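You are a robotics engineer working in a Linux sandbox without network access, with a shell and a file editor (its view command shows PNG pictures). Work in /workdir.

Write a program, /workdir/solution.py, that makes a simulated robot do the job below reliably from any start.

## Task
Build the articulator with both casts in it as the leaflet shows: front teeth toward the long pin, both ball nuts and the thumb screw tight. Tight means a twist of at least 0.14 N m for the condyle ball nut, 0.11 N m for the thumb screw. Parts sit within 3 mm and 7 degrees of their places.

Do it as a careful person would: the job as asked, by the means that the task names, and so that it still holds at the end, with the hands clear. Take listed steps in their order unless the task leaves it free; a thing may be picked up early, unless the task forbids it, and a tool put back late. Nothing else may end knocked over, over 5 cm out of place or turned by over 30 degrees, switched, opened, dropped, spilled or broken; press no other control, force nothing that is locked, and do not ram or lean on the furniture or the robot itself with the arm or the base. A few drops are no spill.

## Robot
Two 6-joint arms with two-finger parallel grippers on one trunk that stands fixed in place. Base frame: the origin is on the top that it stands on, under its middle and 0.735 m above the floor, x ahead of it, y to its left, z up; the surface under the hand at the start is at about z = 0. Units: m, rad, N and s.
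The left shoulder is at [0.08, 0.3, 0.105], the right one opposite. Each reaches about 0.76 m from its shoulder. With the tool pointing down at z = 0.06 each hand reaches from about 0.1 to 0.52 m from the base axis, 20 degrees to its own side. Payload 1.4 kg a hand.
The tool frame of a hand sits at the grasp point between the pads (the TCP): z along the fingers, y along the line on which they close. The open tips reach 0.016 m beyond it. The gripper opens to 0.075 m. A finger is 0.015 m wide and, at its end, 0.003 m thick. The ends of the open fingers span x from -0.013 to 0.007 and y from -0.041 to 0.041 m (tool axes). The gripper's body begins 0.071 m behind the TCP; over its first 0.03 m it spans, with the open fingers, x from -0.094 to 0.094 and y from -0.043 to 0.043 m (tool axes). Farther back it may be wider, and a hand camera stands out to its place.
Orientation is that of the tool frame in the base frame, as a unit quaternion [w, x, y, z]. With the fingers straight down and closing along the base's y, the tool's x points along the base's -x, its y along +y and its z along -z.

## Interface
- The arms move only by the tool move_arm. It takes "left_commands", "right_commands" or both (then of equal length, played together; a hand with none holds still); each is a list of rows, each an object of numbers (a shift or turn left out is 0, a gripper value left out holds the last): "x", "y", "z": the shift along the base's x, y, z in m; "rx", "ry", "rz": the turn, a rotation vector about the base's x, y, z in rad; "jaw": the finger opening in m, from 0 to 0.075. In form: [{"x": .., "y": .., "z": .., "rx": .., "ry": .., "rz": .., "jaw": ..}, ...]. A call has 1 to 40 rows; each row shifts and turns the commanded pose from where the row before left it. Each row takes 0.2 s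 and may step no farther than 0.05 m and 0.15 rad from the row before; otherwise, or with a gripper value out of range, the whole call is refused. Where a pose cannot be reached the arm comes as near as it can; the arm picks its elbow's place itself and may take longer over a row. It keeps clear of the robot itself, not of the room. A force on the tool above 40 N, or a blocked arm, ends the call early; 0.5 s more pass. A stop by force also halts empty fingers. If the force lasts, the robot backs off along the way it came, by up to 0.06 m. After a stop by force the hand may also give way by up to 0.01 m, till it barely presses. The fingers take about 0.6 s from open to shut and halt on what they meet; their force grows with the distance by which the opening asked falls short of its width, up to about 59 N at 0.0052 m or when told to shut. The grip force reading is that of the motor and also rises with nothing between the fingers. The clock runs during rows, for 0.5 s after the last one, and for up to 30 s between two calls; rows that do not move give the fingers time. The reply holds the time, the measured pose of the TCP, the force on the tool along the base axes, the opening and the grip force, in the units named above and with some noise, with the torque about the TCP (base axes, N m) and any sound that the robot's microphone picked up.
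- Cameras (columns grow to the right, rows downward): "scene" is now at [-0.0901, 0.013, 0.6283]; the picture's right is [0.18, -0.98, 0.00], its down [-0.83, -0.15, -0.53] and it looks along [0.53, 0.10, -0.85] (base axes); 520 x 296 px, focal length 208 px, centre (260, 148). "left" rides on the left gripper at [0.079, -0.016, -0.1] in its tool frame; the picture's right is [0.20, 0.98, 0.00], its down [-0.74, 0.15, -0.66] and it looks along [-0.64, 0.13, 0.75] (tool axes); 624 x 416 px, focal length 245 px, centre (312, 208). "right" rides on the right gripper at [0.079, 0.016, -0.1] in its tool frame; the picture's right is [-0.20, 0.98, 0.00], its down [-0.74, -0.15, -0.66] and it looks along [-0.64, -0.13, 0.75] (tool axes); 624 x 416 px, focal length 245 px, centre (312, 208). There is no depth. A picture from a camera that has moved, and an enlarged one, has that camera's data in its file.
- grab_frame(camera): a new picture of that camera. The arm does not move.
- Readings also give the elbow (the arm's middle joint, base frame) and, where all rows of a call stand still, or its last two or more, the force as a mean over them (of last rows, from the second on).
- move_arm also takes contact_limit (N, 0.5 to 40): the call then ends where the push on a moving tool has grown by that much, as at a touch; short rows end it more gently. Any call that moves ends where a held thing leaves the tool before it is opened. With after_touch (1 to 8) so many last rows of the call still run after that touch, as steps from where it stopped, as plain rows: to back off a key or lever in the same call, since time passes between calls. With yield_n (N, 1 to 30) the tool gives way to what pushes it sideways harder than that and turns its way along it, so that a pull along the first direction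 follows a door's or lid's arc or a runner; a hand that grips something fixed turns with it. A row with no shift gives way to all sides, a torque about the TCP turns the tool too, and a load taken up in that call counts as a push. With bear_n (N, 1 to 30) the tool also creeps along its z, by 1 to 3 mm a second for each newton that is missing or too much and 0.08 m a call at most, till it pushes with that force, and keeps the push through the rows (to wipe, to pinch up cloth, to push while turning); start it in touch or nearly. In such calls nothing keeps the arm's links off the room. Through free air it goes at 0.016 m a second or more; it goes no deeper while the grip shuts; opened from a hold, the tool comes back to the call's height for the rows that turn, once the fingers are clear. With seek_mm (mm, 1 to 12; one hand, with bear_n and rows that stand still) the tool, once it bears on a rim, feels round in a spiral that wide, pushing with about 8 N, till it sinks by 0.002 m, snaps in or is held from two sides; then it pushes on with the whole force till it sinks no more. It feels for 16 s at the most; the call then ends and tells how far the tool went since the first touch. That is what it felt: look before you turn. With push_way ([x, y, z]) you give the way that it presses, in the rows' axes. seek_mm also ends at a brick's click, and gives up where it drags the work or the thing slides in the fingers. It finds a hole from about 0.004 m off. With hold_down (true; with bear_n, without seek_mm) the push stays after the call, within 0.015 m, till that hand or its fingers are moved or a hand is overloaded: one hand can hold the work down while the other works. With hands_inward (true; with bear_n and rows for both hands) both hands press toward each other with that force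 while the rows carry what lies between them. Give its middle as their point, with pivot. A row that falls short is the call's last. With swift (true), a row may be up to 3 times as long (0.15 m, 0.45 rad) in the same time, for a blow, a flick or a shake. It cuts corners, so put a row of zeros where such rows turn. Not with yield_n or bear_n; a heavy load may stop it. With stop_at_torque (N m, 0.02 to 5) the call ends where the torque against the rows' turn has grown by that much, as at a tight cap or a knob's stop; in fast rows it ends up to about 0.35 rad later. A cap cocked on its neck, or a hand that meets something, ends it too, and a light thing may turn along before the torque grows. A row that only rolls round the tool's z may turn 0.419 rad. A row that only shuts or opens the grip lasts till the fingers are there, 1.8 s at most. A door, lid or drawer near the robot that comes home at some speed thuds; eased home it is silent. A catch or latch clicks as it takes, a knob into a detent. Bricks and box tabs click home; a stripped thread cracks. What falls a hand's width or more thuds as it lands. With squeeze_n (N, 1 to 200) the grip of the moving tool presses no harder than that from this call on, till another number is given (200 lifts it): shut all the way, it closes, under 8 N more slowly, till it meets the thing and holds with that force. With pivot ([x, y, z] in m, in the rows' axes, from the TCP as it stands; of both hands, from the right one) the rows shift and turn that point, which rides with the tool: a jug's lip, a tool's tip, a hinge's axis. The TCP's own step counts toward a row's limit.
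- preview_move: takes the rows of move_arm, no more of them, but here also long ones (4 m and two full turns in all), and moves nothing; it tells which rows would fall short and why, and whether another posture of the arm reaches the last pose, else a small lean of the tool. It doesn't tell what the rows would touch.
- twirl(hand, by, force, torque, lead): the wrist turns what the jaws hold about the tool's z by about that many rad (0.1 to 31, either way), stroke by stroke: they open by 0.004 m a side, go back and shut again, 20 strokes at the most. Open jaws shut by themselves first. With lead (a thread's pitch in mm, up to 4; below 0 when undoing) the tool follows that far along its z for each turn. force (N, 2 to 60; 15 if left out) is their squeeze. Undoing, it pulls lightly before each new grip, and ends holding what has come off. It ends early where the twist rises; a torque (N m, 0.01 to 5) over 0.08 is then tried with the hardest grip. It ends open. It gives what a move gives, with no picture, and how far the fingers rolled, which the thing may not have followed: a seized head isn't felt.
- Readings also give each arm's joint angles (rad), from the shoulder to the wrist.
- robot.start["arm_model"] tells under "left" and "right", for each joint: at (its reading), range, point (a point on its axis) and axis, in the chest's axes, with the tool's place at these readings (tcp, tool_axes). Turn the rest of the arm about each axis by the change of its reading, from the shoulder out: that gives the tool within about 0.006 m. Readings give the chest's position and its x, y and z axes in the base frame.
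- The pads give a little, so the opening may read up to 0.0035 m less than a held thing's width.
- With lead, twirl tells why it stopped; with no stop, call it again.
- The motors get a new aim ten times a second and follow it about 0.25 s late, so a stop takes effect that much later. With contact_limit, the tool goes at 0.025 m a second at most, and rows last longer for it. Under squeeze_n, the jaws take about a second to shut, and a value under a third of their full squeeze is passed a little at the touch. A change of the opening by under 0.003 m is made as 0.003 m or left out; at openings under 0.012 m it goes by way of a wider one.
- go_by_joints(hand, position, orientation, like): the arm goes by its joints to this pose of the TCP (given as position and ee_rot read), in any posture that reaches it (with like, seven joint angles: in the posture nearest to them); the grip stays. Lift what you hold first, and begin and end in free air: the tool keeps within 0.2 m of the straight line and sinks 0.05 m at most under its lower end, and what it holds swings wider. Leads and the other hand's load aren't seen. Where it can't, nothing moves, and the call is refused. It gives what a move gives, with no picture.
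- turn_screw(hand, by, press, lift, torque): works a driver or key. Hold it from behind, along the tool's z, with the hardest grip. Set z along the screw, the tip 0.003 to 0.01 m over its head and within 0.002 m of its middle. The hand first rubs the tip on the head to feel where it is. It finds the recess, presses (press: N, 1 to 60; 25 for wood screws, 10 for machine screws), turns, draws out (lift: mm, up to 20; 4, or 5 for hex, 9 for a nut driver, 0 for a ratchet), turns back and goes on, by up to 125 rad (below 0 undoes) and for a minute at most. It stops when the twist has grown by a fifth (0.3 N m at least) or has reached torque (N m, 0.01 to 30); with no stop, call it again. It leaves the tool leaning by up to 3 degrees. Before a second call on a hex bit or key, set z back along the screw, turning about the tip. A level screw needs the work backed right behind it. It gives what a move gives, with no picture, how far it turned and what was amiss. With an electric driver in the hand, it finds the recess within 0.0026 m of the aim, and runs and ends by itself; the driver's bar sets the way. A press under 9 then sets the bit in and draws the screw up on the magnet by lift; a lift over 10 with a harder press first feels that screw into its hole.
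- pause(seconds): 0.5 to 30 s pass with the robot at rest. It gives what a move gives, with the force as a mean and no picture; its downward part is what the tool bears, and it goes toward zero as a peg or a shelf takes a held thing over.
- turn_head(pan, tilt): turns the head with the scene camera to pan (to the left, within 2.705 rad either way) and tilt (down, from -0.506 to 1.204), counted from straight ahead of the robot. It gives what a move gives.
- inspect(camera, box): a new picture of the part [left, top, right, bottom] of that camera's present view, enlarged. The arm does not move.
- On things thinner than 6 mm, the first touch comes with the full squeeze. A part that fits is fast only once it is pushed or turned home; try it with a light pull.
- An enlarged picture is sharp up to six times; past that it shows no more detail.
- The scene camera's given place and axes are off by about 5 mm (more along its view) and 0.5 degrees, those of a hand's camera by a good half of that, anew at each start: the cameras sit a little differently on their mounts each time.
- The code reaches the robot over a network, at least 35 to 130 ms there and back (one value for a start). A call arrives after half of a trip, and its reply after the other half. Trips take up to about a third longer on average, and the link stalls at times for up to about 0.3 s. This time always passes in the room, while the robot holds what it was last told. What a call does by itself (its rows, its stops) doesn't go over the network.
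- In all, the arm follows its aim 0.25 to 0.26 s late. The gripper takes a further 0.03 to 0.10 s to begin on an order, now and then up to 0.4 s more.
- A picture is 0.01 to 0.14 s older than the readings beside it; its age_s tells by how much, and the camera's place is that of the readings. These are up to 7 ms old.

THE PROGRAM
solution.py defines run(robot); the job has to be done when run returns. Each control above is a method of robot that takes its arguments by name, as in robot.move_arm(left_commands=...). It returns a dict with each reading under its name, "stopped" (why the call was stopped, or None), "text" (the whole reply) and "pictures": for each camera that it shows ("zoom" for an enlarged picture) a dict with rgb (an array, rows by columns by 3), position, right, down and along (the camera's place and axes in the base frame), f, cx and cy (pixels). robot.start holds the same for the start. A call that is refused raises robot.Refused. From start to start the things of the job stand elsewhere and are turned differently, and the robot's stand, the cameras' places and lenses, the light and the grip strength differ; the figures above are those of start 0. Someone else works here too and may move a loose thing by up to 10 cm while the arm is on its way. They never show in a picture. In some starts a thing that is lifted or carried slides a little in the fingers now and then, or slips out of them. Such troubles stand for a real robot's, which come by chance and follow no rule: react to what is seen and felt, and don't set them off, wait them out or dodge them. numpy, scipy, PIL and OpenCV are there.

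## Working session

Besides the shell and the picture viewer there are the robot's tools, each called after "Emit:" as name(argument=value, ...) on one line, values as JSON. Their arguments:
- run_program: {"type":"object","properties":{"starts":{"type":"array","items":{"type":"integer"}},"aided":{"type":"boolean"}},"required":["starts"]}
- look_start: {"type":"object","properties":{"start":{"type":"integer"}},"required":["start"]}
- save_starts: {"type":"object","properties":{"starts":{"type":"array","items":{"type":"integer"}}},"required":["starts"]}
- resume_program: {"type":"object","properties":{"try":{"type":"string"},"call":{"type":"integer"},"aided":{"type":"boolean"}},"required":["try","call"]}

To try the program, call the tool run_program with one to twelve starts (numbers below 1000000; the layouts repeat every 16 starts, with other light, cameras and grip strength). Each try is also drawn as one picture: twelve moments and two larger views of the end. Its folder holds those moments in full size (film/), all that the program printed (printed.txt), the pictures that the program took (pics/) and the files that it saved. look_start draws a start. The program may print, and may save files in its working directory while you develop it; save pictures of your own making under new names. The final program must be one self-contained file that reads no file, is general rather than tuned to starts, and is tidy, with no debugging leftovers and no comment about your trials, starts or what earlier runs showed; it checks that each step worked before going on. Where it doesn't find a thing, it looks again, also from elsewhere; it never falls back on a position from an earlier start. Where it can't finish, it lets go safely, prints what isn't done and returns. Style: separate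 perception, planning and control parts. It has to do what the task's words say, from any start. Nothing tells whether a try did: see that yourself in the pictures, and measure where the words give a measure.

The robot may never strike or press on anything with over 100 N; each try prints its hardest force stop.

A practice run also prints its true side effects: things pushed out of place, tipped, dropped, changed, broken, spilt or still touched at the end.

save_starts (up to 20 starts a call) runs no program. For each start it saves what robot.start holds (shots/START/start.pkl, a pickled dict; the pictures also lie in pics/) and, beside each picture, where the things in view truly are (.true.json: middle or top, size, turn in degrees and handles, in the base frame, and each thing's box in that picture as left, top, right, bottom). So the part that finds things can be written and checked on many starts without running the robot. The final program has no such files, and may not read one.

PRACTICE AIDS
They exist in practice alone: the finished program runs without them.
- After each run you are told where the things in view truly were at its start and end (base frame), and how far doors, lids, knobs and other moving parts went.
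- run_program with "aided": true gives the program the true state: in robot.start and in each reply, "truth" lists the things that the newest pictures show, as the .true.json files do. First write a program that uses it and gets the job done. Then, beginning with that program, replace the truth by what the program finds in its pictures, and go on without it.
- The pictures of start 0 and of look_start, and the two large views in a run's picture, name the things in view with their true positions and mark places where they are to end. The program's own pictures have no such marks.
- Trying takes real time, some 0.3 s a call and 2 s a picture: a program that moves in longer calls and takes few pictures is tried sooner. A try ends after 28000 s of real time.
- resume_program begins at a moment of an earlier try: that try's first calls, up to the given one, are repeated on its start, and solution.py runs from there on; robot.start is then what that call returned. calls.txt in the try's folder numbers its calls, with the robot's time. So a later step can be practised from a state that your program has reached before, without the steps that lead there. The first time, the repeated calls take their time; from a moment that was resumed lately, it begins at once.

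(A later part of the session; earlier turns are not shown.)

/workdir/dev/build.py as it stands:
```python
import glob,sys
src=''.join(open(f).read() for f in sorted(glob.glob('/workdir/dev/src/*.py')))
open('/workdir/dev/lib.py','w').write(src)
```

```bash
cd /workdir/dev; python3 build.py; wc -l lib.py; awk 'length>100' lib.py | wc -l; tail -80 ../runs/027_start67/log.txt | cut -c1-220
```

```text
2702 lib.py
0
1974 1587s    m l=10 [1.2 .7 6.4 .1 -.3 -.0] F [0 0 7] T -0.02 w 29.1 0  
1975 1590s    m l=10 [1.2 .6 6.3 .1 -.2 -.0] F [-0 2 6] T -0.03 w 29.1 0  
1976 1592s    m l=10 [.7 .4 6.4 .3 -.1 .1] F [-0 2 6] T 0.02 w 29.1 0  
1978 1592s   look l 2 0.91 [1.4 .8 .4]  
1978 1592s   confirm incisal pin 0.95/380
1979 1594s    m squeeze=40.0 l=2 [1.6 -2.5 5.8 -.7 -.4 -.1] F [1 1 5] T -0.02 w 13.6 32  
1980 1596s    m l=5 [-5.8 -1.6 -9.9 .0 2.4 .3] F [1 -4 0] T 0.04 w 13.6 32  
1981 1597s    m l=3 [-2.9 .0 -6.1 .5 .9 -.2] F [1 -1 -1] T 0.0 w 13.6 33  
1983 1597s   look l 2 0.85 [-.9 -.5 -.3] load 0.96/314 mv 3.0,1.4 
1984 1604s    m l=28 [-3.2 1.3 -3.4 .8 -.3 -.5] F [0 0 1] T 0.01 w 13.6 32  
1987 1604s   look l 3 0.85 [.0 .0 .0] load 0.93/208 mv 9.8,3.5 
1988 1608s    m l=11 [-.6 .5 -2.2 .0 .0 .1] F [-0 1 -0] T 0.03 w 13.6 33  
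1989 1610s    m l=10 [-.4 .0 -1.7 .2 .1 -.2] F [0 1 -1] T 0.0 w 13.6 32  
1990 1613s    m l=10 [.3 .1 -1.2 .1 .2 -.1] F [-0 -0 -1] T 0.01 w 13.6 32  
1993 1613s   look l 3 0.84 [.0 .0 .0] load 0.95/207 mv 0.8,0.2 
1994 1616s    m l=12 [.1 .3 .3 -.0 .0 -.1] F [0 -0 0] T 0.01 w 13.6 33  
1997 1616s   look l 3 0.84 [.0 .0 .0] load 0.94/205 mv 0.4,0.3 
1998 1620s    m l=13 [.4 .1 1.1 -.1 -.2 .0] F [0 -1 -0] T 0.02 w 13.6 32  
2001 1620s   look l 3 0.86 [-.7 .5 .3] load 0.90/204 mv 1.0,0.5 
2002 1623s    m l=12 [.8 .3 1.9 -.4 -.1 .1] F [-0 1 0] T 0.05 w 13.6 33  
2005 1623s   look l 3 0.87 [.3 -.4 .3] load 0.89/188 mv 0.3,0.2 
2006 1625s    m l=1 [.9 .7 .9 -.2 -.1 .1] F [0 -0 0] T 0.06 w 13.6 32  
2007 1626s    m l=2 [.3 .5 .9 -.2 -.1 .1] F [-0 1 -1] T -0.03 w 23.7 0  
2008 1627s    m l=5 [.5 -.1 -.9 -.3 -.1 .0] F [0 1 -1] T 0.01 w 23.7 0  
2011 1627s   look l 3 0.90 [.1 -.1 -.4]  
2011 1627s   confirm incisal pin 0.94/302
2012 1637s    m l=40 [214.9 -138.3 61.5 18.7 -18.7 -41.2] F [4 1 2] T 0.05 w 23.7 0  
2013 1641s    m l=16 [-.5 -1.5 6.4 1.0 -.6 -.0] F [0 -1 -0] T 0.03 w 23.7 0  
2014 1644s    m r=15 [2.4 .2 .7 -.0 -.3 -.3] F [2 -1 0] T 0.02 w 74.9 0  
2015 1644s   look r 1 0.86 [-.2 -.9 -.8]  
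2016 1644s   verified [0.96 0.97] [271 -229 6] [.0 .1 1.0]
2016 1644s   search incisal pin [.69 .68 .67 0.99 0.98] True [274 -226 61][.0 .1 1.0]
2016 1644s == checkpoint pick incisal pin
2017 1649s    m r=15 [-2.8 .2 -1.0 -.2 .0 .5] F [-4 3 -3] T -0.03 w 74.9 0  
2025 1649s   grasp left tilt 40 heading -65 width 15/29 1s
2026 1660s    m l=40 [53.7 66.8 69.1 -.2 -.0 8.4] F [2 -3 2] T -0.06 w 28.6 0  
2027 1662s    m l=9 [.9 .9 3.3 -.2 -.1 .3] F [2 -3 2] T 0.03 w 28.6 0  
2029 1662s   look l 2 0.88 [.1 -1.8 -.4]  
2029 1662s   confirm incisal pin 0.96/325
2030 1664s    m l=3 [.1 .2 -.4 -.1 .2 .1] F [1 -3 2] T -0.03 w 28.6 0  
2031 1666s    m l=12 [-.0 .3 -3.3 .3 .3 -.1] F [-1 2 -2] T 0.01 w 28.6 0  
2033 1666s   look l 2 0.90 [-.4 -.6 -.5]  
2033 1666s   confirm incisal pin 0.93/328
2034 1670s    m l=10 [-.2 .6 -.1 .1 -.1 -.1] F [-1 1 -1] T 0.0 w 28.6 0  
2036 1670s   look l 2 0.89 [.2 -.0 .0]  
2036 1670s   confirm incisal pin 0.93/326
2037 1672s    m l=10 [-.1 .5 -1.1 .0 -.0 .0] F [-1 3 -2] T 0.0 w 28.6 0  
2038 1675s    m l=10 [-.2 .3 1.2 .1 -.0 -.1] F [1 -1 0] T 0.03 w 28.6 0  
2039 1678s    m l=10 [-.2 -.7 1.1 -.2 .0 .1] F [-1 3 -1] T -0.02 w 28.6 0  
2041 1678s   look l 2 0.90 [-.4 -.5 .2]   base [-.8 .9 .0]
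2041 1678s   confirm incisal pin 0.93/329
2042 1680s    m squeeze=40.0 l=2 [.0 -.8 1.1 -.1 -.1 .0] F [0 -1 1] T 0.03 w 13.4 33  
2043 1682s    m l=7 [-.2 1.2 -.5 .2 .1 -.1] F [-2 3 -2] T -0.01 w 13.4 34  
2045 1682s   look l 2 0.68 [-1.4 -.1 .3] load 0.94/364 mv 2.2,0.6 
2045 1682s == checkpoint place incisal pin
2046 1687s    m l=23 [.4 -1.7 -.7 -.1 -.0 -.1] F [0 -1 -0] T -0.05 w 13.4 34  
2049 1687s   look l 3 0.94 [-.6 -1.3 .7] load 0.99/350 mv 0.5,0.3 seat [-1.0 -3.9 109.6 -.0 -.1 .0]  base [-.5 1.9 -.9]
2050 1691s    m l=11 [-.5 1.0 -.5 .3 .2 .3] F [0 0 -1] T -0.02 w 13.4 34  
2051 1694s    m l=10 [-.3 .8 -.9 .3 .3 .0] F [-0 1 -2] T 0.0 w 13.4 33  
2052 1696s    m l=10 [.0 .1 .0 -.0 .1 -.2] F [1 0 0] T -0.07 w 13.4 33  
2055 1696s   look l 3 0.94 [.2 .3 -.0] load 0.98/350 mv 0.2,0.1 seat [-.3 -.0 98.5 -.1 .2 .0]  base [-.6 1.8 -.8]
2056 1700s    m l=12 [.1 .3 -.0 .1 -.0 .2] F [-1 1 -1] T -0.02 w 13.4 33  
2059 1700s   look l 3 0.93 [.0 -.3 .1] load 0.95/327 mv 0.2,0.0 seat [-.3 -.1 90.7 .0 .1 .0]  base [-.7 2.0 -.8]
2060 1705s    m l=14 [.5 .2 .5 -.2 -.1 .2] F [1 0 0] T -0.03 w 13.4 32  
2063 1705s   look l 3 0.94 [.2 .5 .1] load 0.96/240 mv 0.2,0.1 seat [.3 .0 69.1 -.2 .0 .0]  base [-.6 2.1 -.7]
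2064 1709s    m l=14 [.7 .4 .0 -.1 -.1 .2] F [0 -0 0] T 0.01 w 13.4 33  
2067 1709s   look l 3 0.93 [-.3 -.4 -.4] load 0.95/182 mv 0.5,0.2 seat [-.1 -.4 46.7 -.1 .1 .0]  base [-.5 2.0 -.8]
2068 1714s    m l=14 [.2 .1 -.5 .1 .0 -.1] F [1 -1 1] T 0.03 w 13.4 33  
2071 1714s   look l 3 0.94 [-.0 .1 -.5] load 0.98/212 mv 0.5,0.3 seat [-.7 .1 23.9 -.1 .2 .0]  base [-.8 2.1 -.9]
2072 1718s    m l=13 [-.1 .0 .4 -.0 -.1 .1] F [1 -1 0] T -0.01 w 13.4 33  
2075 1718s   look l 3 0.94 [-.1 .1 .2] load 0.99/246 mv 0.2,0.3 seat [-.0 -.2 6.6 -.1 -.1 .0]  base [-.8 2.0 -.8]
2076 1722s    m l=12 [.5 -.2 3.2 -.3 -.4 .0] F [-0 0 1] T 0.02 w 13.4 33  
2079 1722s   look l 3 0.94 [-.1 -.1 .3] load 0.98/253 mv 1.3,0.7 seat [-.4 .1 1.1 -.0 .2 .0]  base [-.9 2.0 -.8]
2080 1724s    m l=1 [.5 .2 1.4 -.0 -.1 .0] F [0 1 -0] T -0.02 w 13.4 33  
2081 1725s    m l=2 [.3 .1 1.5 -.2 -.2 .1] F [0 -0 1] T 0.0 w 23.5 0  
2082 1727s    m l=4 [1.4 -.5 .9 -.5 -.2 -.0] F [-1 -0 -2] T 0.0 w 23.5 0  
2085 1727s   look l 3 0.95 [-.4 -.2 -.1]   base [-.7 2.3 -.8]
2085 1727s   confirm incisal pin 0.97/346
2085 1727s == after place incisal pin [-.6 .1 1.2 -.0 .1 .0]
2085 1727s !! mounted 12
```

```bash
cd /workdir/dev; cat src/j_job.py
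```

```text
# =============================================================================================
# The job
# =============================================================================================

class Job:
    PARK = {"left": (1.15, 0.1, 1.55, 1.2, 0, 0), "right": (-0.5, 0.1, 1.55, 1.2, 0, 0)}
    TRIES = 10

    def __init__(self, robot):
        self.robot = robot
        hands = [Hand(side, robot.start) for side in ("left", "right")]
        self.scene = Scene(robot, hands)
        self.planner = Planner(self.scene)
        self.arms = {hand: Arm(robot, hand, self.planner) for hand in hands}
        self.chance, self.sought = np.random.default_rng(0), set()

    def park(self, hand):
        goal = hand.chain.forward(self.PARK[hand.side])
        if not near(difference(hand.read, goal), 20, 20, 8):
            self.arms[hand].travel(goal)

    def look_at(self, hand, point):
        self.park(self.scene.other(hand))
        self.arms[hand].travel(self.planner.lookout(hand, point), None if hand.load else WIDEST)
        return self.scene.look(hand)

    def stations(self):
        return apply(self.scene.board.T, [[-0.02, y, 0] for y in (-0.12, -0.28, 0.05, 0.2, 0.33)])

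    def nearest_hand(self, point):
        return min(self.scene.hands, key=lambda h: norm(h.chain.foot - point) + bool(h.load))

    def survey(self):
        """Finds the board by the scene camera, and the kit by that and by the hands' cameras."""
        scene = self.scene
        for hand, arm in self.arms.items():
            scene.calibrate(hand, self.robot.start["pictures"][hand.side])
            way = [hand.read, self.planner.raised(hand, hand.read, 0.19, 20 * MM),
                   hand.chain.forward(self.PARK[hand.side])]
            arm.follow(self.planner.by_joints(hand.chain, way)[::-2][::-1])
        for pan, tilt in ((0.2, 1.0), (0.45, 0.85), (-0.05, 1.15)):
            self.robot.turn_head(pan=pan, tilt=tilt)
            view = scene.overview(grid(np.eye(4), *scene.WORK_AREA, 0.2))
            if scene.find_board(view):
                break
        else:
            raise Unfinished("the articulator's base was not found")
        scene.find_kit(view)
        left, right = scene.hands
        for hand, point in zip((right, right, left, left, left), self.stations()):
            with contextlib.suppress(Mishap):
                fit = self.look_at(hand, point)
                if fit.trusted:
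                    scene.find_kit(fit.views[0])

    def find(self, part):
        """Looks for a missing thing: round where it was last seen, and then all over the board."""
        scene, points = self.scene, list(self.stations())
        if part.cov is not None:
            last = part.middle * [1, 1, 0]
            ring = [last + 0.07 * rot_z(a)[0] for a in np.arange(3) * math.tau / 3]
            points = [last] + ring + sorted(points, key=lambda p: norm(p - last))
        for point in points + list(self.stations() - [0.08, 0, 0]):
            if part.pose_known:
                break
            aside = self.chance.uniform(-0.015, 0.015, 3)
            with contextlib.suppress(Mishap):
                fit = self.look_at(self.nearest_hand(point), point + aside)
                scene.find_stray(fit.views[0], part, point)
                if fit.trusted:
                    scene.find_kit(fit.views[0])

    def reconsider(self, part):
        """Takes a fresh look at a part that gave trouble, in case it lies another way up."""
        if part in self.scene.things() and part.parent not in self.arms:
            point = part.middle * [1, 1, 0]
            aside = self.chance.uniform(-0.03, 0.03, 3)
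            fit = self.look_at(self.nearest_hand(point), point + aside)
            self.scene.find_stray(fit.views[0], part, point)

    def take_stock(self, part):
        """Finds the base and the part at all costs; other missing things get one search each."""
        scene = self.scene
        for thing in [scene.base, scene.holder, part] + scene.parts:
            needed = thing in (scene.base, part)
            if not thing.pose_known and (needed or thing not in self.sought):
                self.find(thing)
                self.sought.add(thing)
            if needed and not thing.pose_known:
                raise Unfinished(f"the {thing.name} was not found")

    def pick(self, part, failed):
        """Takes a part up; if it cannot go to its seat from there, sets it down better for that."""
        for twin in (t for t in self.scene.things() if t.kind is part.kind and t.parent is None):
            if stands(twin.T) and not stands(part.T):
                part.stand_in(twin)
        for hand in self.arms:
            self.park(hand)
        grasp, berth = self.planner.next_move(part, failed)
        if not grasp and part.kind is PILLAR and not stands(part.T):
            part.reverse()
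            grasp, berth = self.planner.next_move(part, failed)
        if not grasp:
            raise Mishap(f"no hand can bring the {part.name} to its place")
        arm = self.arms[grasp.hand]
        try:
            Picking(self.scene, arm, part, grasp).run()
        finally:
            if part.pose_known:
                failed.append(grasp)
        if berth:
            SettingDown(self.scene, arm, berth).run()

    def place(self, part):
        Fitting(self.scene, self.arms[part.parent]).run()

    def tighten(self, part):
        hand, *stroke = self.planner.sweep(part)
        self.park(self.scene.other(hand))
        Screwing(self.scene, self.arms[hand], part, *stroke).run()

    def put_back(self, arm):
        """Sets a hand's load down at the first berth that works; failing that, where it is."""
        for berth in self.planner.berths(arm.hand.load):
            with contextlib.suppress(Mishap):
                arm.withdraw()
                SettingDown(self.scene, arm, berth).run()
            if not arm.hand.load:
                return
        arm.unload()
        arm.withdraw(2 * Planner.LIFT)

    def recover(self):
        """Frees both hands after a mishap: what they hold goes back, and they rise clear."""
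        for hand, arm in self.arms.items():
            with contextlib.suppress(Mishap):
                if not hand.load and arm.reply[hand.side + "_grip_force"] > 3:
                    arm.grip(min(WIDEST, hand.width + RELEASE))
                arm.withdraw()
                if hand.load and self.scene.base.pose_known:
                    self.put_back(arm)

    def loose_bearer(self, part):
        """The part under this one, if that has left its place and bears nothing else."""
        scene = self.scene
        bearer = scene.named(part.kind.on)
        if bearer is scene.parts[scene.parts.index(part) - 1] and not scene.is_seated(bearer):
            return bearer
        return None

    def mount(self, part):
        """Fits one part, and tightens it if it has a thread; tries again after a mishap."""
        scene, failed = self.scene, []
        for attempt in range(self.TRIES):
            try:
                if attempt:
                    self.reconsider(part)
                self.take_stock(part)
                if bearer := self.loose_bearer(part):
                    if part.parent is scene.base:
                        self.pick(part, failed)
                    if part.parent in self.arms:
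                        self.put_back(self.arms[part.parent])
                    self.mount(bearer)
                if not scene.is_seated(part) and part.parent not in self.arms:
                    self.pick(part, failed)
                if part.parent in self.arms:
                    self.place(part)
                if scene.is_seated(part) and not self.loose_bearer(part):
                    if part.kind.thread and not part.tight:
                        self.tighten(part)
                    return
            except Mishap as mishap:
                print(f"Trying again: {mishap}.")
                self.recover()
        raise Unfinished(f"the {part.name} could not be fitted")

    def build(self):
        for part in self.scene.parts:
            self.mount(part)

    def stand_back(self):
        """Lets go of anything still held, and takes both hands away from the work."""
        for hand, arm in self.arms.items():
            with contextlib.suppress(Mishap):
                if hand.load:
                    self.put_back(arm)
                arm.withdraw()
                self.park(hand)

    def report(self):
        scene = self.scene
        for part in scene.parts:
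            if not scene.is_seated(part):
                print(f"Not done: the {part.name} is not in its place.")
            elif part.kind.thread and not part.tight:
                print(f"Not done: the {part.name} is not tight.")


def run(robot):
    job = Job(robot)
    try:
        job.survey()
        job.build()
    except (Unfinished, Mishap, robot.Refused) as reason:
        print(f"Stopped: {reason}.")
    job.stand_back()
    job.report()
```

```bash
cd /workdir/dev; grep -n -v " m l=\| m r=" ../runs/027_start67/log.txt | head -70 | cut -c1-200; cat ../runs/027_start67/printed.txt | head
```

```text
1:854 0s == checkpoint recover 
6:859 1185s   look r 1 0.89 [.9 .1 -.3]   base [.0 1.4 .4]
7:860 1185s   verified [.78 .78] [298 -179 4] [-1.0 -.2 .0]
8:861 1185s   verified [.46 .50] [199 -101 12] [-.0 -1.0 .0]
9:862 1185s   verified [.44 .46] [207 -99 4] [-.1 -1.0 .0]
10:862 1185s   search incisal pin [.74 .60 .59 .28 .23] True [244 -193 5][-1.0 -.2 .0]
11:863 1185s   verified [.47 .29] [181 -127 53] [.4 -.6 -.7]
12:864 1185s   verified [.44 .34] [189 -123 35] [.4 -.6 -.7]
13:864 1185s   search incisal pin [.64 .56] False 
14:864 1185s == checkpoint pick incisal pin
16:866 1191s    barred right hand would fall short: row 1 (row 1: the arm would meet the robot's body; short by 0
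17:880 1191s   grasp right tilt 78 heading 14 width 15/29 via [276 -227 8] [.0 .0 1.0] 2s
19:883 1198s   look r 2 0.84 [1.2 -.4 -.6]   base [.4 1.7 .3]
20:883 1198s   confirm incisal pin 0.79/251
21:883 1198s !! Trying again: the incisal pin is not where it was.
22:883 1198s == checkpoint recover 
26:887 1203s   look r 1 0.75 [.5 -.3 .3]  {'upper arm': (0.58, 118), 'incisal pin': (0.56, 54)} base [.2 1.5 .4]
27:888 1203s   verified [.80 .84] [305 -181 18] [-.9 -.2 -.3]
28:889 1203s   verified [.47 .51] [203 -99 4] [-.0 -1.0 .0]
29:889 1203s   search incisal pin [.63 .61 .58 .87 .23] True [253 -191 2][-.9 -.2 -.3]
30:890 1203s   verified [.48 .44] [224 -148 -12] [-.4 -.6 .7]
31:891 1203s   verified [.45 .50] [188 -112 37] [.2 -.8 -.5]
32:891 1203s   search incisal pin [.77 .56] False 
33:891 1203s == checkpoint pick incisal pin
35:899 1209s    barred right hand would fall short: row 1 (row 1: the arm would meet the robot's body; short by 0
36:900 1209s    barred right hand would fall short: row 1 (row 1: the arm would meet the robot's body; short by 0
37:933 1209s    barred right hand would fall short: row 1 (row 1: the arm would meet the robot's body; short by 0
38:934 1209s    barred right hand would fall short: row 1 (row 1: the arm would meet the robot's body; short by 0
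39:955 1209s    barred right hand would fall short: row 1 (row 1: the arm would meet the robot's body; short by 0
40:956 1209s    barred right hand would fall short: row 1 (row 1: the arm would meet the robot's body; short by 0
41:969 1209s    barred right hand would fall short: row 1 (row 1: the arm would meet the robot's body; short by 0
42:970 1209s    barred right hand would fall short: row 1 (row 1: the arm would meet the robot's body; short by 0
43:983 1209s    barred right hand would fall short: row 1 (row 1: the arm would meet the robot's body; short by 0
44:984 1209s    barred right hand would fall short: row 1 (row 1: the arm would meet the robot's body; short by 0
45:1001 1209s    barred right hand would fall short: row 1 (row 1: the arm would meet the robot's body; short by 0
46:1002 1209s    barred right hand would fall short: row 1 (row 1: the arm would meet the robot's body; short by 0
47:1027 1209s    barred right hand would fall short: row 1 (row 1: the arm would meet the robot's body; short by 0
48:1028 1209s    barred right hand would fall short: row 1 (row 1: the arm would meet the robot's body; short by 0
49:1049 1209s    barred right hand would fall short: row 1 (row 1: the arm would meet the robot's body; short by 0
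50:1050 1209s    barred right hand would fall short: row 1 (row 1: the arm would meet the robot's body; short by 0
51:1063 1209s    barred right hand would fall short: row 1 (row 1: the arm would meet the robot's body; short by 0
52:1064 1209s    barred right hand would fall short: row 1 (row 1: the arm would meet the robot's body; short by 0
53:1081 1209s    barred right hand would fall short: row 1 (row 1: the arm would meet the robot's body; short by 0
54:1082 1209s    barred right hand would fall short: row 1 (row 1: the arm would meet the robot's body; short by 0
55:1099 1209s    barred right hand would fall short: row 1 (row 1: the arm would meet the robot's body; short by 0
56:1100 1209s    barred right hand would fall short: row 1 (row 1: the arm would meet the robot's body; short by 0
57:1121 1209s    barred right hand would fall short: row 1 (row 1: the arm would meet the robot's body; short by 0
58:1122 1209s    barred right hand would fall short: row 1 (row 1: the arm would meet the robot's body; short by 0
59:1139 1209s    barred right hand would fall short: row 1 (row 1: the arm would meet the robot's body; short by 0
60:1140 1209s    barred right hand would fall short: row 1 (row 1: the arm would meet the robot's body; short by 0
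61:1157 1209s    barred right hand would fall short: row 1 (row 1: the arm would meet the robot's body; short by 0
62:1158 1209s    barred right hand would fall short: row 1 (row 1: the arm would meet the robot's body; short by 0
63:1175 1209s    barred right hand would fall short: row 1 (row 1: the arm would meet the robot's body; short by 0
64:1176 1209s    barred right hand would fall short: row 1 (row 1: the arm would meet the robot's body; short by 0
65:1189 1209s    barred right hand would fall short: row 1 (row 1: the arm would meet the robot's body; short by 0
66:1190 1209s    barred right hand would fall short: row 1 (row 1: the arm would meet the robot's body; short by 0
67:1190 1209s   grasp right tilt 92 heading 15 width 15/29 via [269 29 12] [-.6 -.8 .0] 41s
69:1193 1266s   catch_up incisal pin [-3.5 -8.2 18.3 -1.8 -2.3 -3.0]
70:1193 1266s   look r 2 0.90 [.6 -.3 -.4]   base [.4 1.4 .2]
71:1193 1266s   confirm incisal pin 0.89/297
72:1193 1266s !! Trying again: the incisal pin is not where it was.
73:1193 1266s == checkpoint recover 
77:1197 1271s   look r 1 0.82 [.1 -.4 -.8]  
78:1198 1271s   verified [.90 .95] [292 -188 51] [-.9 -.1 -.5]
79:1199 1271s   verified [.77 .77] [299 -180 4] [-1.0 -.2 .0]
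80:1200 1271s   verified [.44 .46] [203 -99 4] [-.0 -1.0 .0]
81:1201 1271s   verified [.46 .48] [200 -101 11] [-.0 -1.0 .0]
82:1201 1271s   search incisal pin [.75 .59 .57 .78 .23] True [244 -196 24][-.9 -.1 -.5]
83:1201 1271s == checkpoint pick incisal pin
85:1497 1276s    barred right hand would fall short: row 1 (row 1: the arm would meet the robot's body; short by 0
883 Trying again: the incisal pin is not where it was.
1193 Trying again: the incisal pin is not where it was.
1531 Trying again: the incisal pin is not where it was.
2085 mounted 12
```

```bash
cd /workdir/dev; cat src/h_plan.py
```

```text
# =============================================================================================
# Planning
# =============================================================================================

class Mishap(Exception):
    """A step went wrong in a way that another try may mend."""


class Unfinished(Exception):
    """The job cannot go on."""


def gap(a, A, b, B, enough):
    """The distance between two shapes at these poses; beyond `enough` it is not worked out."""
    least = enough
    for one, other, T in ((a, b, inverse(B) @ A), (b, a, inverse(A) @ B)):
        if norm(apply(T, one.middle) - other.middle) > one.radius + other.radius + enough:
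            break
        points = apply(T, one.cloud)
        near = points[((points > other.low - enough) & (points < other.high + enough)).all(1)]
        if len(near):
            least = min(least, other.distance(near))
    return least


def holding(grip, heading, tilt):
    """The pose of the tool, in a part's frame, for a grip."""
    R = tool_axes(heading, tilt)
    height = grip.z - (FINGERTIP @ R[2]).min()
    reach = (grip.z + grip.depth - height) / R[2, 2]
    return pose(R, np.r_[[grip.x, 0] - reach * R[:2, 2], height])


def holds(part, T, floor):
    """Lists of (cost, grip, pose of the tool in the part's frame) for a part at T, one a tilt."""
    if stands(T) or part.kind.turns:
        return upright_holds(part, levelled(T), floor)
    return lying_holds(part, T)


def upright_holds(part, T, floor):
    """The part's own grips, taken less deep where an open finger would meet the top under it."""
    for grip, tilt in itertools.product(part.kind.grips, np.arange(0, 56, 5) * DEG):
        aside, group = np.array([0, grip.width + RELEASE, 0]) / 2, []
        for hold in (holding(grip, heading, tilt) for heading in grip.headings):
            tips = apply(T @ hold, np.r_[FINGERTIP + aside, FINGERTIP - aside])
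            lack = max(floor(tip, 4 * MM) - tip[2] for tip in tips)
            if lack < grip.depth:
                rise = np.clip(lack + 1.5 * MM, 0, grip.depth)
                group.append((grip.cost(tilt), grip, shifted(hold, rise * UP)))
        yield group


def lying_holds(part, T):
    """Grips across a round part that lies or stands on its head, the fingers closing level."""
    for grip, tilt in itertools.product(part.kind.grips[:1] + part.kind.shanks,
                                        np.arange(-40, 46, 5) * DEG):
        pinch = apply(T, [0, 0, grip.z + grip.depth])
        tips = max(lowest(part.shape, T) + 1.5 * MM, pinch[2] - 8 * MM)
        across = Grip(grip.width / MM, tips / MM, depth=(pinch[2] - tips) / MM)
        square = math.atan2(-T[0, 1], T[1, 1])
        tools = [shifted(holding(across, square + heading, tilt), pinch * [1, 1, 0])
                 for heading in (grip.headings if T[2, 2] < -0.8 else (0, math.pi))]
        yield [(abs(tilt) + 2 * (grip in part.kind.shanks), grip, inverse(T) @ tool)
               for tool in tools]


class Grasp:
    """How a hand takes a part: `hold` is the pose of the tool in the part's frame."""

    def __init__(self, hand, grip, hold, play, cost):
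        self.hand, self.grip, self.hold, self.cost = hand, grip, hold, cost
        self.opening = min(WIDEST, grip.width + play)

    def likeness(self, other):
        angle = norm(difference(self.hold, other.hold)[3:])
        return (self.hand is other.hand) * max(0.0, 1 - angle / (35 * DEG))


class Berth:
    """A pose in which a part is to be left, coming straight down from `travel` above it.

    It may be let go leaning by any of `leans`, if it settles from there by itself.
    """

    def __init__(self, T, travel, leans=(0.0,)):
        self.T, self.travel, self.leans = T, travel, leans


class Planner:
    """Chooses grasps and ways that the arms can reach and that keep clear of everything."""

    MARGIN = 0.07
    ENOUGH = 25 * MM
    ARRIVAL, LIFT = 14 * MM, 25 * MM

    def __init__(self, scene):
        self.scene = scene

    def standing(self, but):
        """(shape, pose, extra distance) of the things that stand about."""
        scene = self.scene
        pegs = [p.home for p in scene.parts if p.kind is PILLAR and p.home is not None]
        return ([(t.shape, t.T, 0.0) for t in scene.things() if t is not but]
                + [(PILLAR_PEG, T, 0.0) for T in pegs] + [(LEAFLET, scene.leaflet.T, 3 * MM)])

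    def obstacles(self, hand):
        other = self.scene.other(hand)
        return self.standing(hand.load) + [(b.shape, b.T, 10 * MM)
                                           for b in other.fingers + [other.wrist] + other.links]

    def headroom(self, points, but=None):
        """How far the points have to rise to be clear above what stands round them."""
        rise = 0.0
        for thing in self.scene.things():
            if thing is not but:
                cloud = thing.cloud()
                beside = cdist(cloud[:, :2], points[:, :2]) < 16 * MM
                rise = np.max((cloud[:, 2:] - points[:, 2])[beside] + 10 * MM, initial=rise)
        return rise

    def room(self, hand, T, width, obstacles, load=None):
        """The least distance from obstacles with the tool at T; bulky pieces count as nearer."""
        pieces = [(shape, T @ pose(None, [0, side * width / 2, 0]), 0.0)
                  for side, shape in FINGERS.items()]
        pieces.append((hand.wrist.shape, T, 5 * MM))
        pieces += [(shape, frame, 8 * MM) for shape, frame in
                   zip(LINKS[1:], hand.chain.frames(hand.chain.joints(T))[1:])]
        least = min(self.ENOUGH, lowest(hand.wrist.shape, T) - BOARD_TOP - 5 * MM)
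        if load is not None:
            pieces.append((load.shape, T @ load.local, 0.0))
        for a, A, extra in pieces:
            for b, B, more in obstacles:
                least = min(least, gap(a, A, b, B, least + extra + more) - extra - more)
        return least

    # ---- grasps

    def strain(self, hand, error, poses, least=MARGIN):
        """A cost for coming near the ends of the joints' ranges."""
        margin = min(hand.chain.margin(moved(T, -error)) for T in poses)
        if margin < least:
            return math.inf
        q = hand.chain.joints(poses[0])
        return 12 * max(0.0, 0.22 - margin) + 0.25 * q[5] ** 2 + 0.4 * q[4] ** 2

    def is_barred(self, hand, T):
        """Asks the robot whether it would be in its own way with the tool at or just short of T."""
        read = shifted(hand.reading_for(T), 5 * MM * unit(hand.chain.foot - T[:3, 3]))
        rows = {hand.side + "_commands": [row_of(difference(hand.read, read))]}
        return "no clear posture" in self.scene.robot.preview_move(**rows)["text"]

    def crowding(self, hand, poses, width, obstacles, least=1.5 * MM):
        """A cost for coming near other things."""
        room = min(self.room(hand, T, width, obstacles) for T in poses)
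        return math.inf if room < least else 3 * max(0.0, 1 - room / (10 * MM)) ** 2

    def landings(self, part, berth, hold):
        """(cost, pose of the part in the berth's frame, poses of the tool there and above)."""
        kind, floor = part.kind, self.scene.floor(berth.T[:3, 3])
        turns = np.arange(kind.turns) * math.pi if kind.turns else kind.grips[0].headings
        for turn, lean in itertools.product(turns, berth.leans):
            T = berth.T @ pose(rot_z(turn))
            closing = (T @ hold)[:3, 1]
            if abs(closing[2]) > 0.14 and not stands(T):
                continue
            T = turned(T, lean * closing, apply(T, part.shape.middle))
            T = shifted(T, (lowest(part.shape, berth.T) - lowest(part.shape, T)) * UP)
            drop = max(0.0, floor - lowest(FINGERS[1], T @ hold))
            if drop < 4 * MM:
                T = shifted(T, drop * UP)
                above = shifted(T @ hold, (berth.travel + self.ARRIVAL) * UP)
                yield 4 * abs(lean) + drop / (2 * MM), inverse(berth.T) @ T, [T @ hold, above]

    def options(self, hand, part, start, berth):
        """(grasp, poses at the start, poses at the berth) of the grasps within reach."""
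        errors = [hand.error_near(T[:3, 3]) for T in (start, berth.T)]
        lift = max(self.LIFT, self.headroom(apply(start, part.shape.cloud), part))
        for group in holds(part, start, self.scene.floor):
            picks = []
            for cost, grip, hold in group:
                poses = [start @ hold, shifted(start @ hold, lift * UP)]
                picks.append((cost + self.strain(hand, errors[0], poses), grip, hold, poses))
            for pick_cost, grip, hold, pick in sorted(picks, key=lambda p: p[0])[:9]:
                if pick_cost == math.inf:
                    break
                for cost, _, place in self.landings(part, berth, hold):
                    cost += pick_cost + self.strain(hand, errors[1], place)
                    if cost < math.inf:
                        yield Grasp(hand, grip, hold, 14 * MM, cost), pick, place
                        yield Grasp(hand, grip, hold, 7 * MM, cost + 2), pick, place

    def grasp(self, part, start, berth, failed=()):
        """The best grasp, if any, that takes a part from a pose to a berth; failed ones cost."""
        options = [o for hand in self.scene.hands for o in self.options(hand, part, start, berth)]
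        for grasp, _, _ in options:
            grasp.cost += sum(grasp.likeness(f) for f in failed)
        things, crowdings, barred = self.standing(part), {}, {}

        def crowding(hand, poses, width):
            key = (hand, poses[0].round(5).tobytes(), width)
            if key not in crowdings:
                crowdings[key] = self.crowding(hand, poses, width, things)
            return crowdings[key]

        def is_barred(hand, T):
            key = (hand, T.round(5).tobytes())
            if key not in barred:
                barred[key] = self.is_barred(hand, T)
            return barred[key]

        best, least = None, math.inf
        for grasp, pick, place in sorted(options, key=lambda o: o[0].cost):
            if grasp.cost >= least:
                break
            grasp.cost += crowding(grasp.hand, pick, grasp.opening)
            if grasp.cost < least:
                grasp.cost += crowding(grasp.hand, place, grasp.grip.width + RELEASE)
            if grasp.cost < least and not any(is_barred(grasp.hand, T) for T in pick + place):
                best, least = grasp, grasp.cost
        return best

    def landing(self, hand, berth):
        """The best pose in a berth's frame for the hand's load, as that lies in the fingers now."""
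        error, things = hand.error_near(berth.T[:3, 3]), self.standing(hand.load)
        best = (math.inf, None)
        for cost, T, poses in self.landings(hand.load, berth, inverse(hand.load.local)):
            cost += self.strain(hand, error, poses, 0.0)
            if cost < best[0]:
                cost += self.crowding(hand, poses, hand.width + RELEASE, things, -1.5 * MM)
            best = min(best, (cost, T), key=lambda b: b[0])
        if best[1] is None:
            raise Mishap(f"the {hand.load.name} lies badly in the fingers")
        return best[1]

    def spots(self, part, count=3):
        """Points of the board with room for a part, preferably near it and well within reach."""
        scene = self.scene
        points = grid(scene.board.T, (-0.09, 0.09), (-0.33, 0.33), 15 * MM)
        taken = [t.cloud() for t in scene.things() if t is not part]
        taken += [apply(p.home, p.shape.cloud) for p in scene.parts
                  if p.home is not None and (p.kind.raised or p.kind is PILLAR)]
        room = cdist(points[:, :2], np.concatenate(taken)[:, :2]).min(1) - part.shape.radius
        reach = cdist(points[:, :2], [h.chain.foot[:2] for h in scene.hands]).min(1)
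        cost = (np.linalg.norm(points - part.middle, axis=1) + 10 * np.maximum(0, 30 * MM - room)
                + 3 * np.abs(reach - 0.33))
        for _ in range(count):
            best = points[np.argmin(cost)]
            cost[np.linalg.norm(points - best, axis=1) < 70 * MM] = math.inf
            yield best

    def berths(self, part):
        """Where a part can wait: where it came from, else on free spots, upright or lying."""
        scene, kind, homes = self.scene, part.kind, []
        if part.home is not None and 0 not in kind.tips:
            homes = sorted(scene.sockets(part), key=lambda T: norm((T - part.home)[:3, 3]))[:1]
        elif part.home is not None:
            homes = [part.home]
        for T in homes:
            if all(gap(part.shape, T, t.shape, t.T, MM) > 0 for t in scene.things()
                   if t not in (part, scene.holder)):
                walls = self.headroom(apply(T, part.shape.cloud), part) - 10 * MM
                yield Berth(T, max(walls, PILLAR_PEG.high[2] if kind is PILLAR else 4 * MM))
        squat = part.shape.high[2] < 35 * MM and not kind.turns
        leans = np.array([0, 12, -12, 24, -24] if squat else [0]) * DEG
        tips = [tip for tip in kind.tips if tip == 0 or abs(tip - math.pi / 2) < 5 * DEG]
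        for tip, spot in itertools.product(tips, self.spots(part)):
            count = 8 if tip else 5 if kind.turns else 1
            point = spot + (0 if tip else part.shape.low[2]) * UP
            for turn in np.array([0, 45, -45, 90, -90, 135, -135, 180])[:count] * DEG:
                yield Berth(kind.lying(tip, yaw_of(scene.board.T) + turn, point), 4 * MM, leans)

    def next_move(self, part, failed):
        """A grasp that takes a part to its seat; else one to a berth on the way, and that berth.

        A part that has toppled is stood up at a berth first, where that can be done.
        """
        seat = Berth(self.scene.seat(part), part.kind.travel)
        direct = self.grasp(part, part.T, seat, failed)
        if direct and stands(part.T):
            return direct, None
        onward, berths = [], list(self.berths(part))
        for moves_left in (1, 2, 3):
            nearer, moves = {}, []
            for berth in (b for b in berths if stands(b.T) or moves_left > 1):
                costs = [g.cost for b in onward[:3] + [seat] if (g := self.grasp(part, berth.T, b))]
                if costs:
                    nearer[berth] = min(costs)
                    if grasp := self.grasp(part, part.T, berth, failed):
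                        moves.append((grasp, berth))
            if moves:
                return min(moves, key=lambda m: m[0].cost + 1.5 * nearer[m[1]])
            if direct:
                break
            onward, berths = sorted(nearer, key=nearer.get), [b for b in berths if b not in nearer]
        return direct, None

    def sweep(self, part):
        """(hand, tilt, first heading, last heading) for the longest strokes on a threaded part."""
        grip, centre = part.kind.grips[0], pose(None, part.position)
        things, drop = self.standing(part), -self.scene.height(part) * UP
        nearest = min(self.scene.hands, key=lambda h: norm(h.position - part.position))
        best = (0.0, None)
        for hand, tilt in itertools.product(self.scene.hands, np.arange(0, 41, 5) * DEG):
            error, out = hand.error_near(part.position), part.position - hand.chain.foot
            run = []
            for heading in math.atan2(out[1], out[0]) + np.arange(90, -91, -7.5) * DEG:
                T = centre @ holding(grip, heading, tilt)
                cost = self.strain(hand, error, [T, shifted(T, 3 * MM * UP)])
                if cost < 2.2:
                    cost = self.crowding(hand, [shifted(T, drop)], WIDEST / 2, things)
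                run = run[-17:] + [heading] if cost < 2.2 else []
                worth = min(len(run) - 1, 16) * (1 - 0.7 * tilt) * (1.0 if hand is nearest else 0.7)
                if worth > best[0]:
                    best = (worth, (hand, tilt, run[0], run[-1]))
        if best[1] is None:
            raise Unfinished(f"no hand can turn the {part.name}")
        return best[1]

    # ---- ways

    def raised(self, hand, T, height, back=0.0, margin=1.5 * MARGIN):
        """A pose above T and nearer the shoulder, tilted as far as the arm needs to reach it."""
        out = unit((T[:3, 3] - hand.chain.foot) * [1, 1, 0])
        T = shifted(T, max(0.0, height - T[2, 3]) * UP - back * out)
        poses = [turned(T, np.cross(out, UP) * a, T[:3, 3]) for a in np.arange(0, 41, 2) * DEG]
        return max(poses, key=lambda P: min(hand.chain.margin(P), margin))

    def lookout(self, hand, point):
        """A pose from which the hand's camera has a wide view round a point of the board."""
        out = (point - hand.chain.foot) * [1, 1, 0]
        place = hand.chain.foot * [1, 1, 0] + unit(out) * np.clip(norm(out) - 0.1, 0.16, 0.4)
        return self.raised(hand, pose(tool_axes(math.atan2(out[1], out[0]), 0), place), 0.18)

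    @staticmethod
    def by_joints(chain, poses):
        """Closely spaced poses on the way that joins these with even motions of the joints."""
        out = []
        for A, B in zip(poses, poses[1:]):
            a, b, change = chain.joints(A), chain.joints(B), difference(A, B)
            count = math.ceil(max(norm(change[:3]) / (12 * MM), np.abs(b - a).max() / 0.06, 1))
            out += [chain.forward(a + (b - a) * k / count) for k in range(1, count + 1)]
        return out

    def route(self, hand, start, goal, width):
        """Poses, as they are read, from the start to the goal through free air."""
        obstacles, load = self.obstacles(hand), hand.load
        errors = [hand.deviation.predict(T)[0] for T in (start, goal)]

        def room(T, share):
            T = moved(T, errors[0] + share * (errors[1] - errors[0]))
            low = min(lowest(FINGERS[1], T), lowest(load.shape, T @ load.local) if load else 1.0)
            return min(self.room(hand, T, width, obstacles, load), 0.5 * (low - BOARD_TOP))

        ends = [(start, room(start, 0)), (goal, room(goal, 1))]
        level, best = max(start[2, 3], goal[2, 3]), (math.inf, None)
        for rise, back in ((None, 0), (0, 0), (25, 0), (50, 20), (80, 50), (120, 90)):
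            via = [] if rise is None else [self.raised(hand, T, level + rise * MM, back * MM)
                                           for T in (start, goal)]
            if any(hand.chain.margin(T) < 0.03 for T in via):
                continue
            way, lack = self.by_joints(hand.chain, [start] + via + [goal]), 0.0
            for k in range(0, len(way) - 1, 2):
                need = min(free + 0.25 * norm((way[k] - T)[:3, 3]) for T, free in ends)
                lack = max(lack, min(need, 20 * MM) - room(way[k], k / len(way)))
                if lack >= best[0]:
                    break
            best = min(best, (lack, way), key=lambda b: b[0])
            if lack < 3 * MM:
                break
        if best[0] > 14 * MM:
            raise Mishap(f"the {hand.side} arm has no free way")
        return best[1]
```

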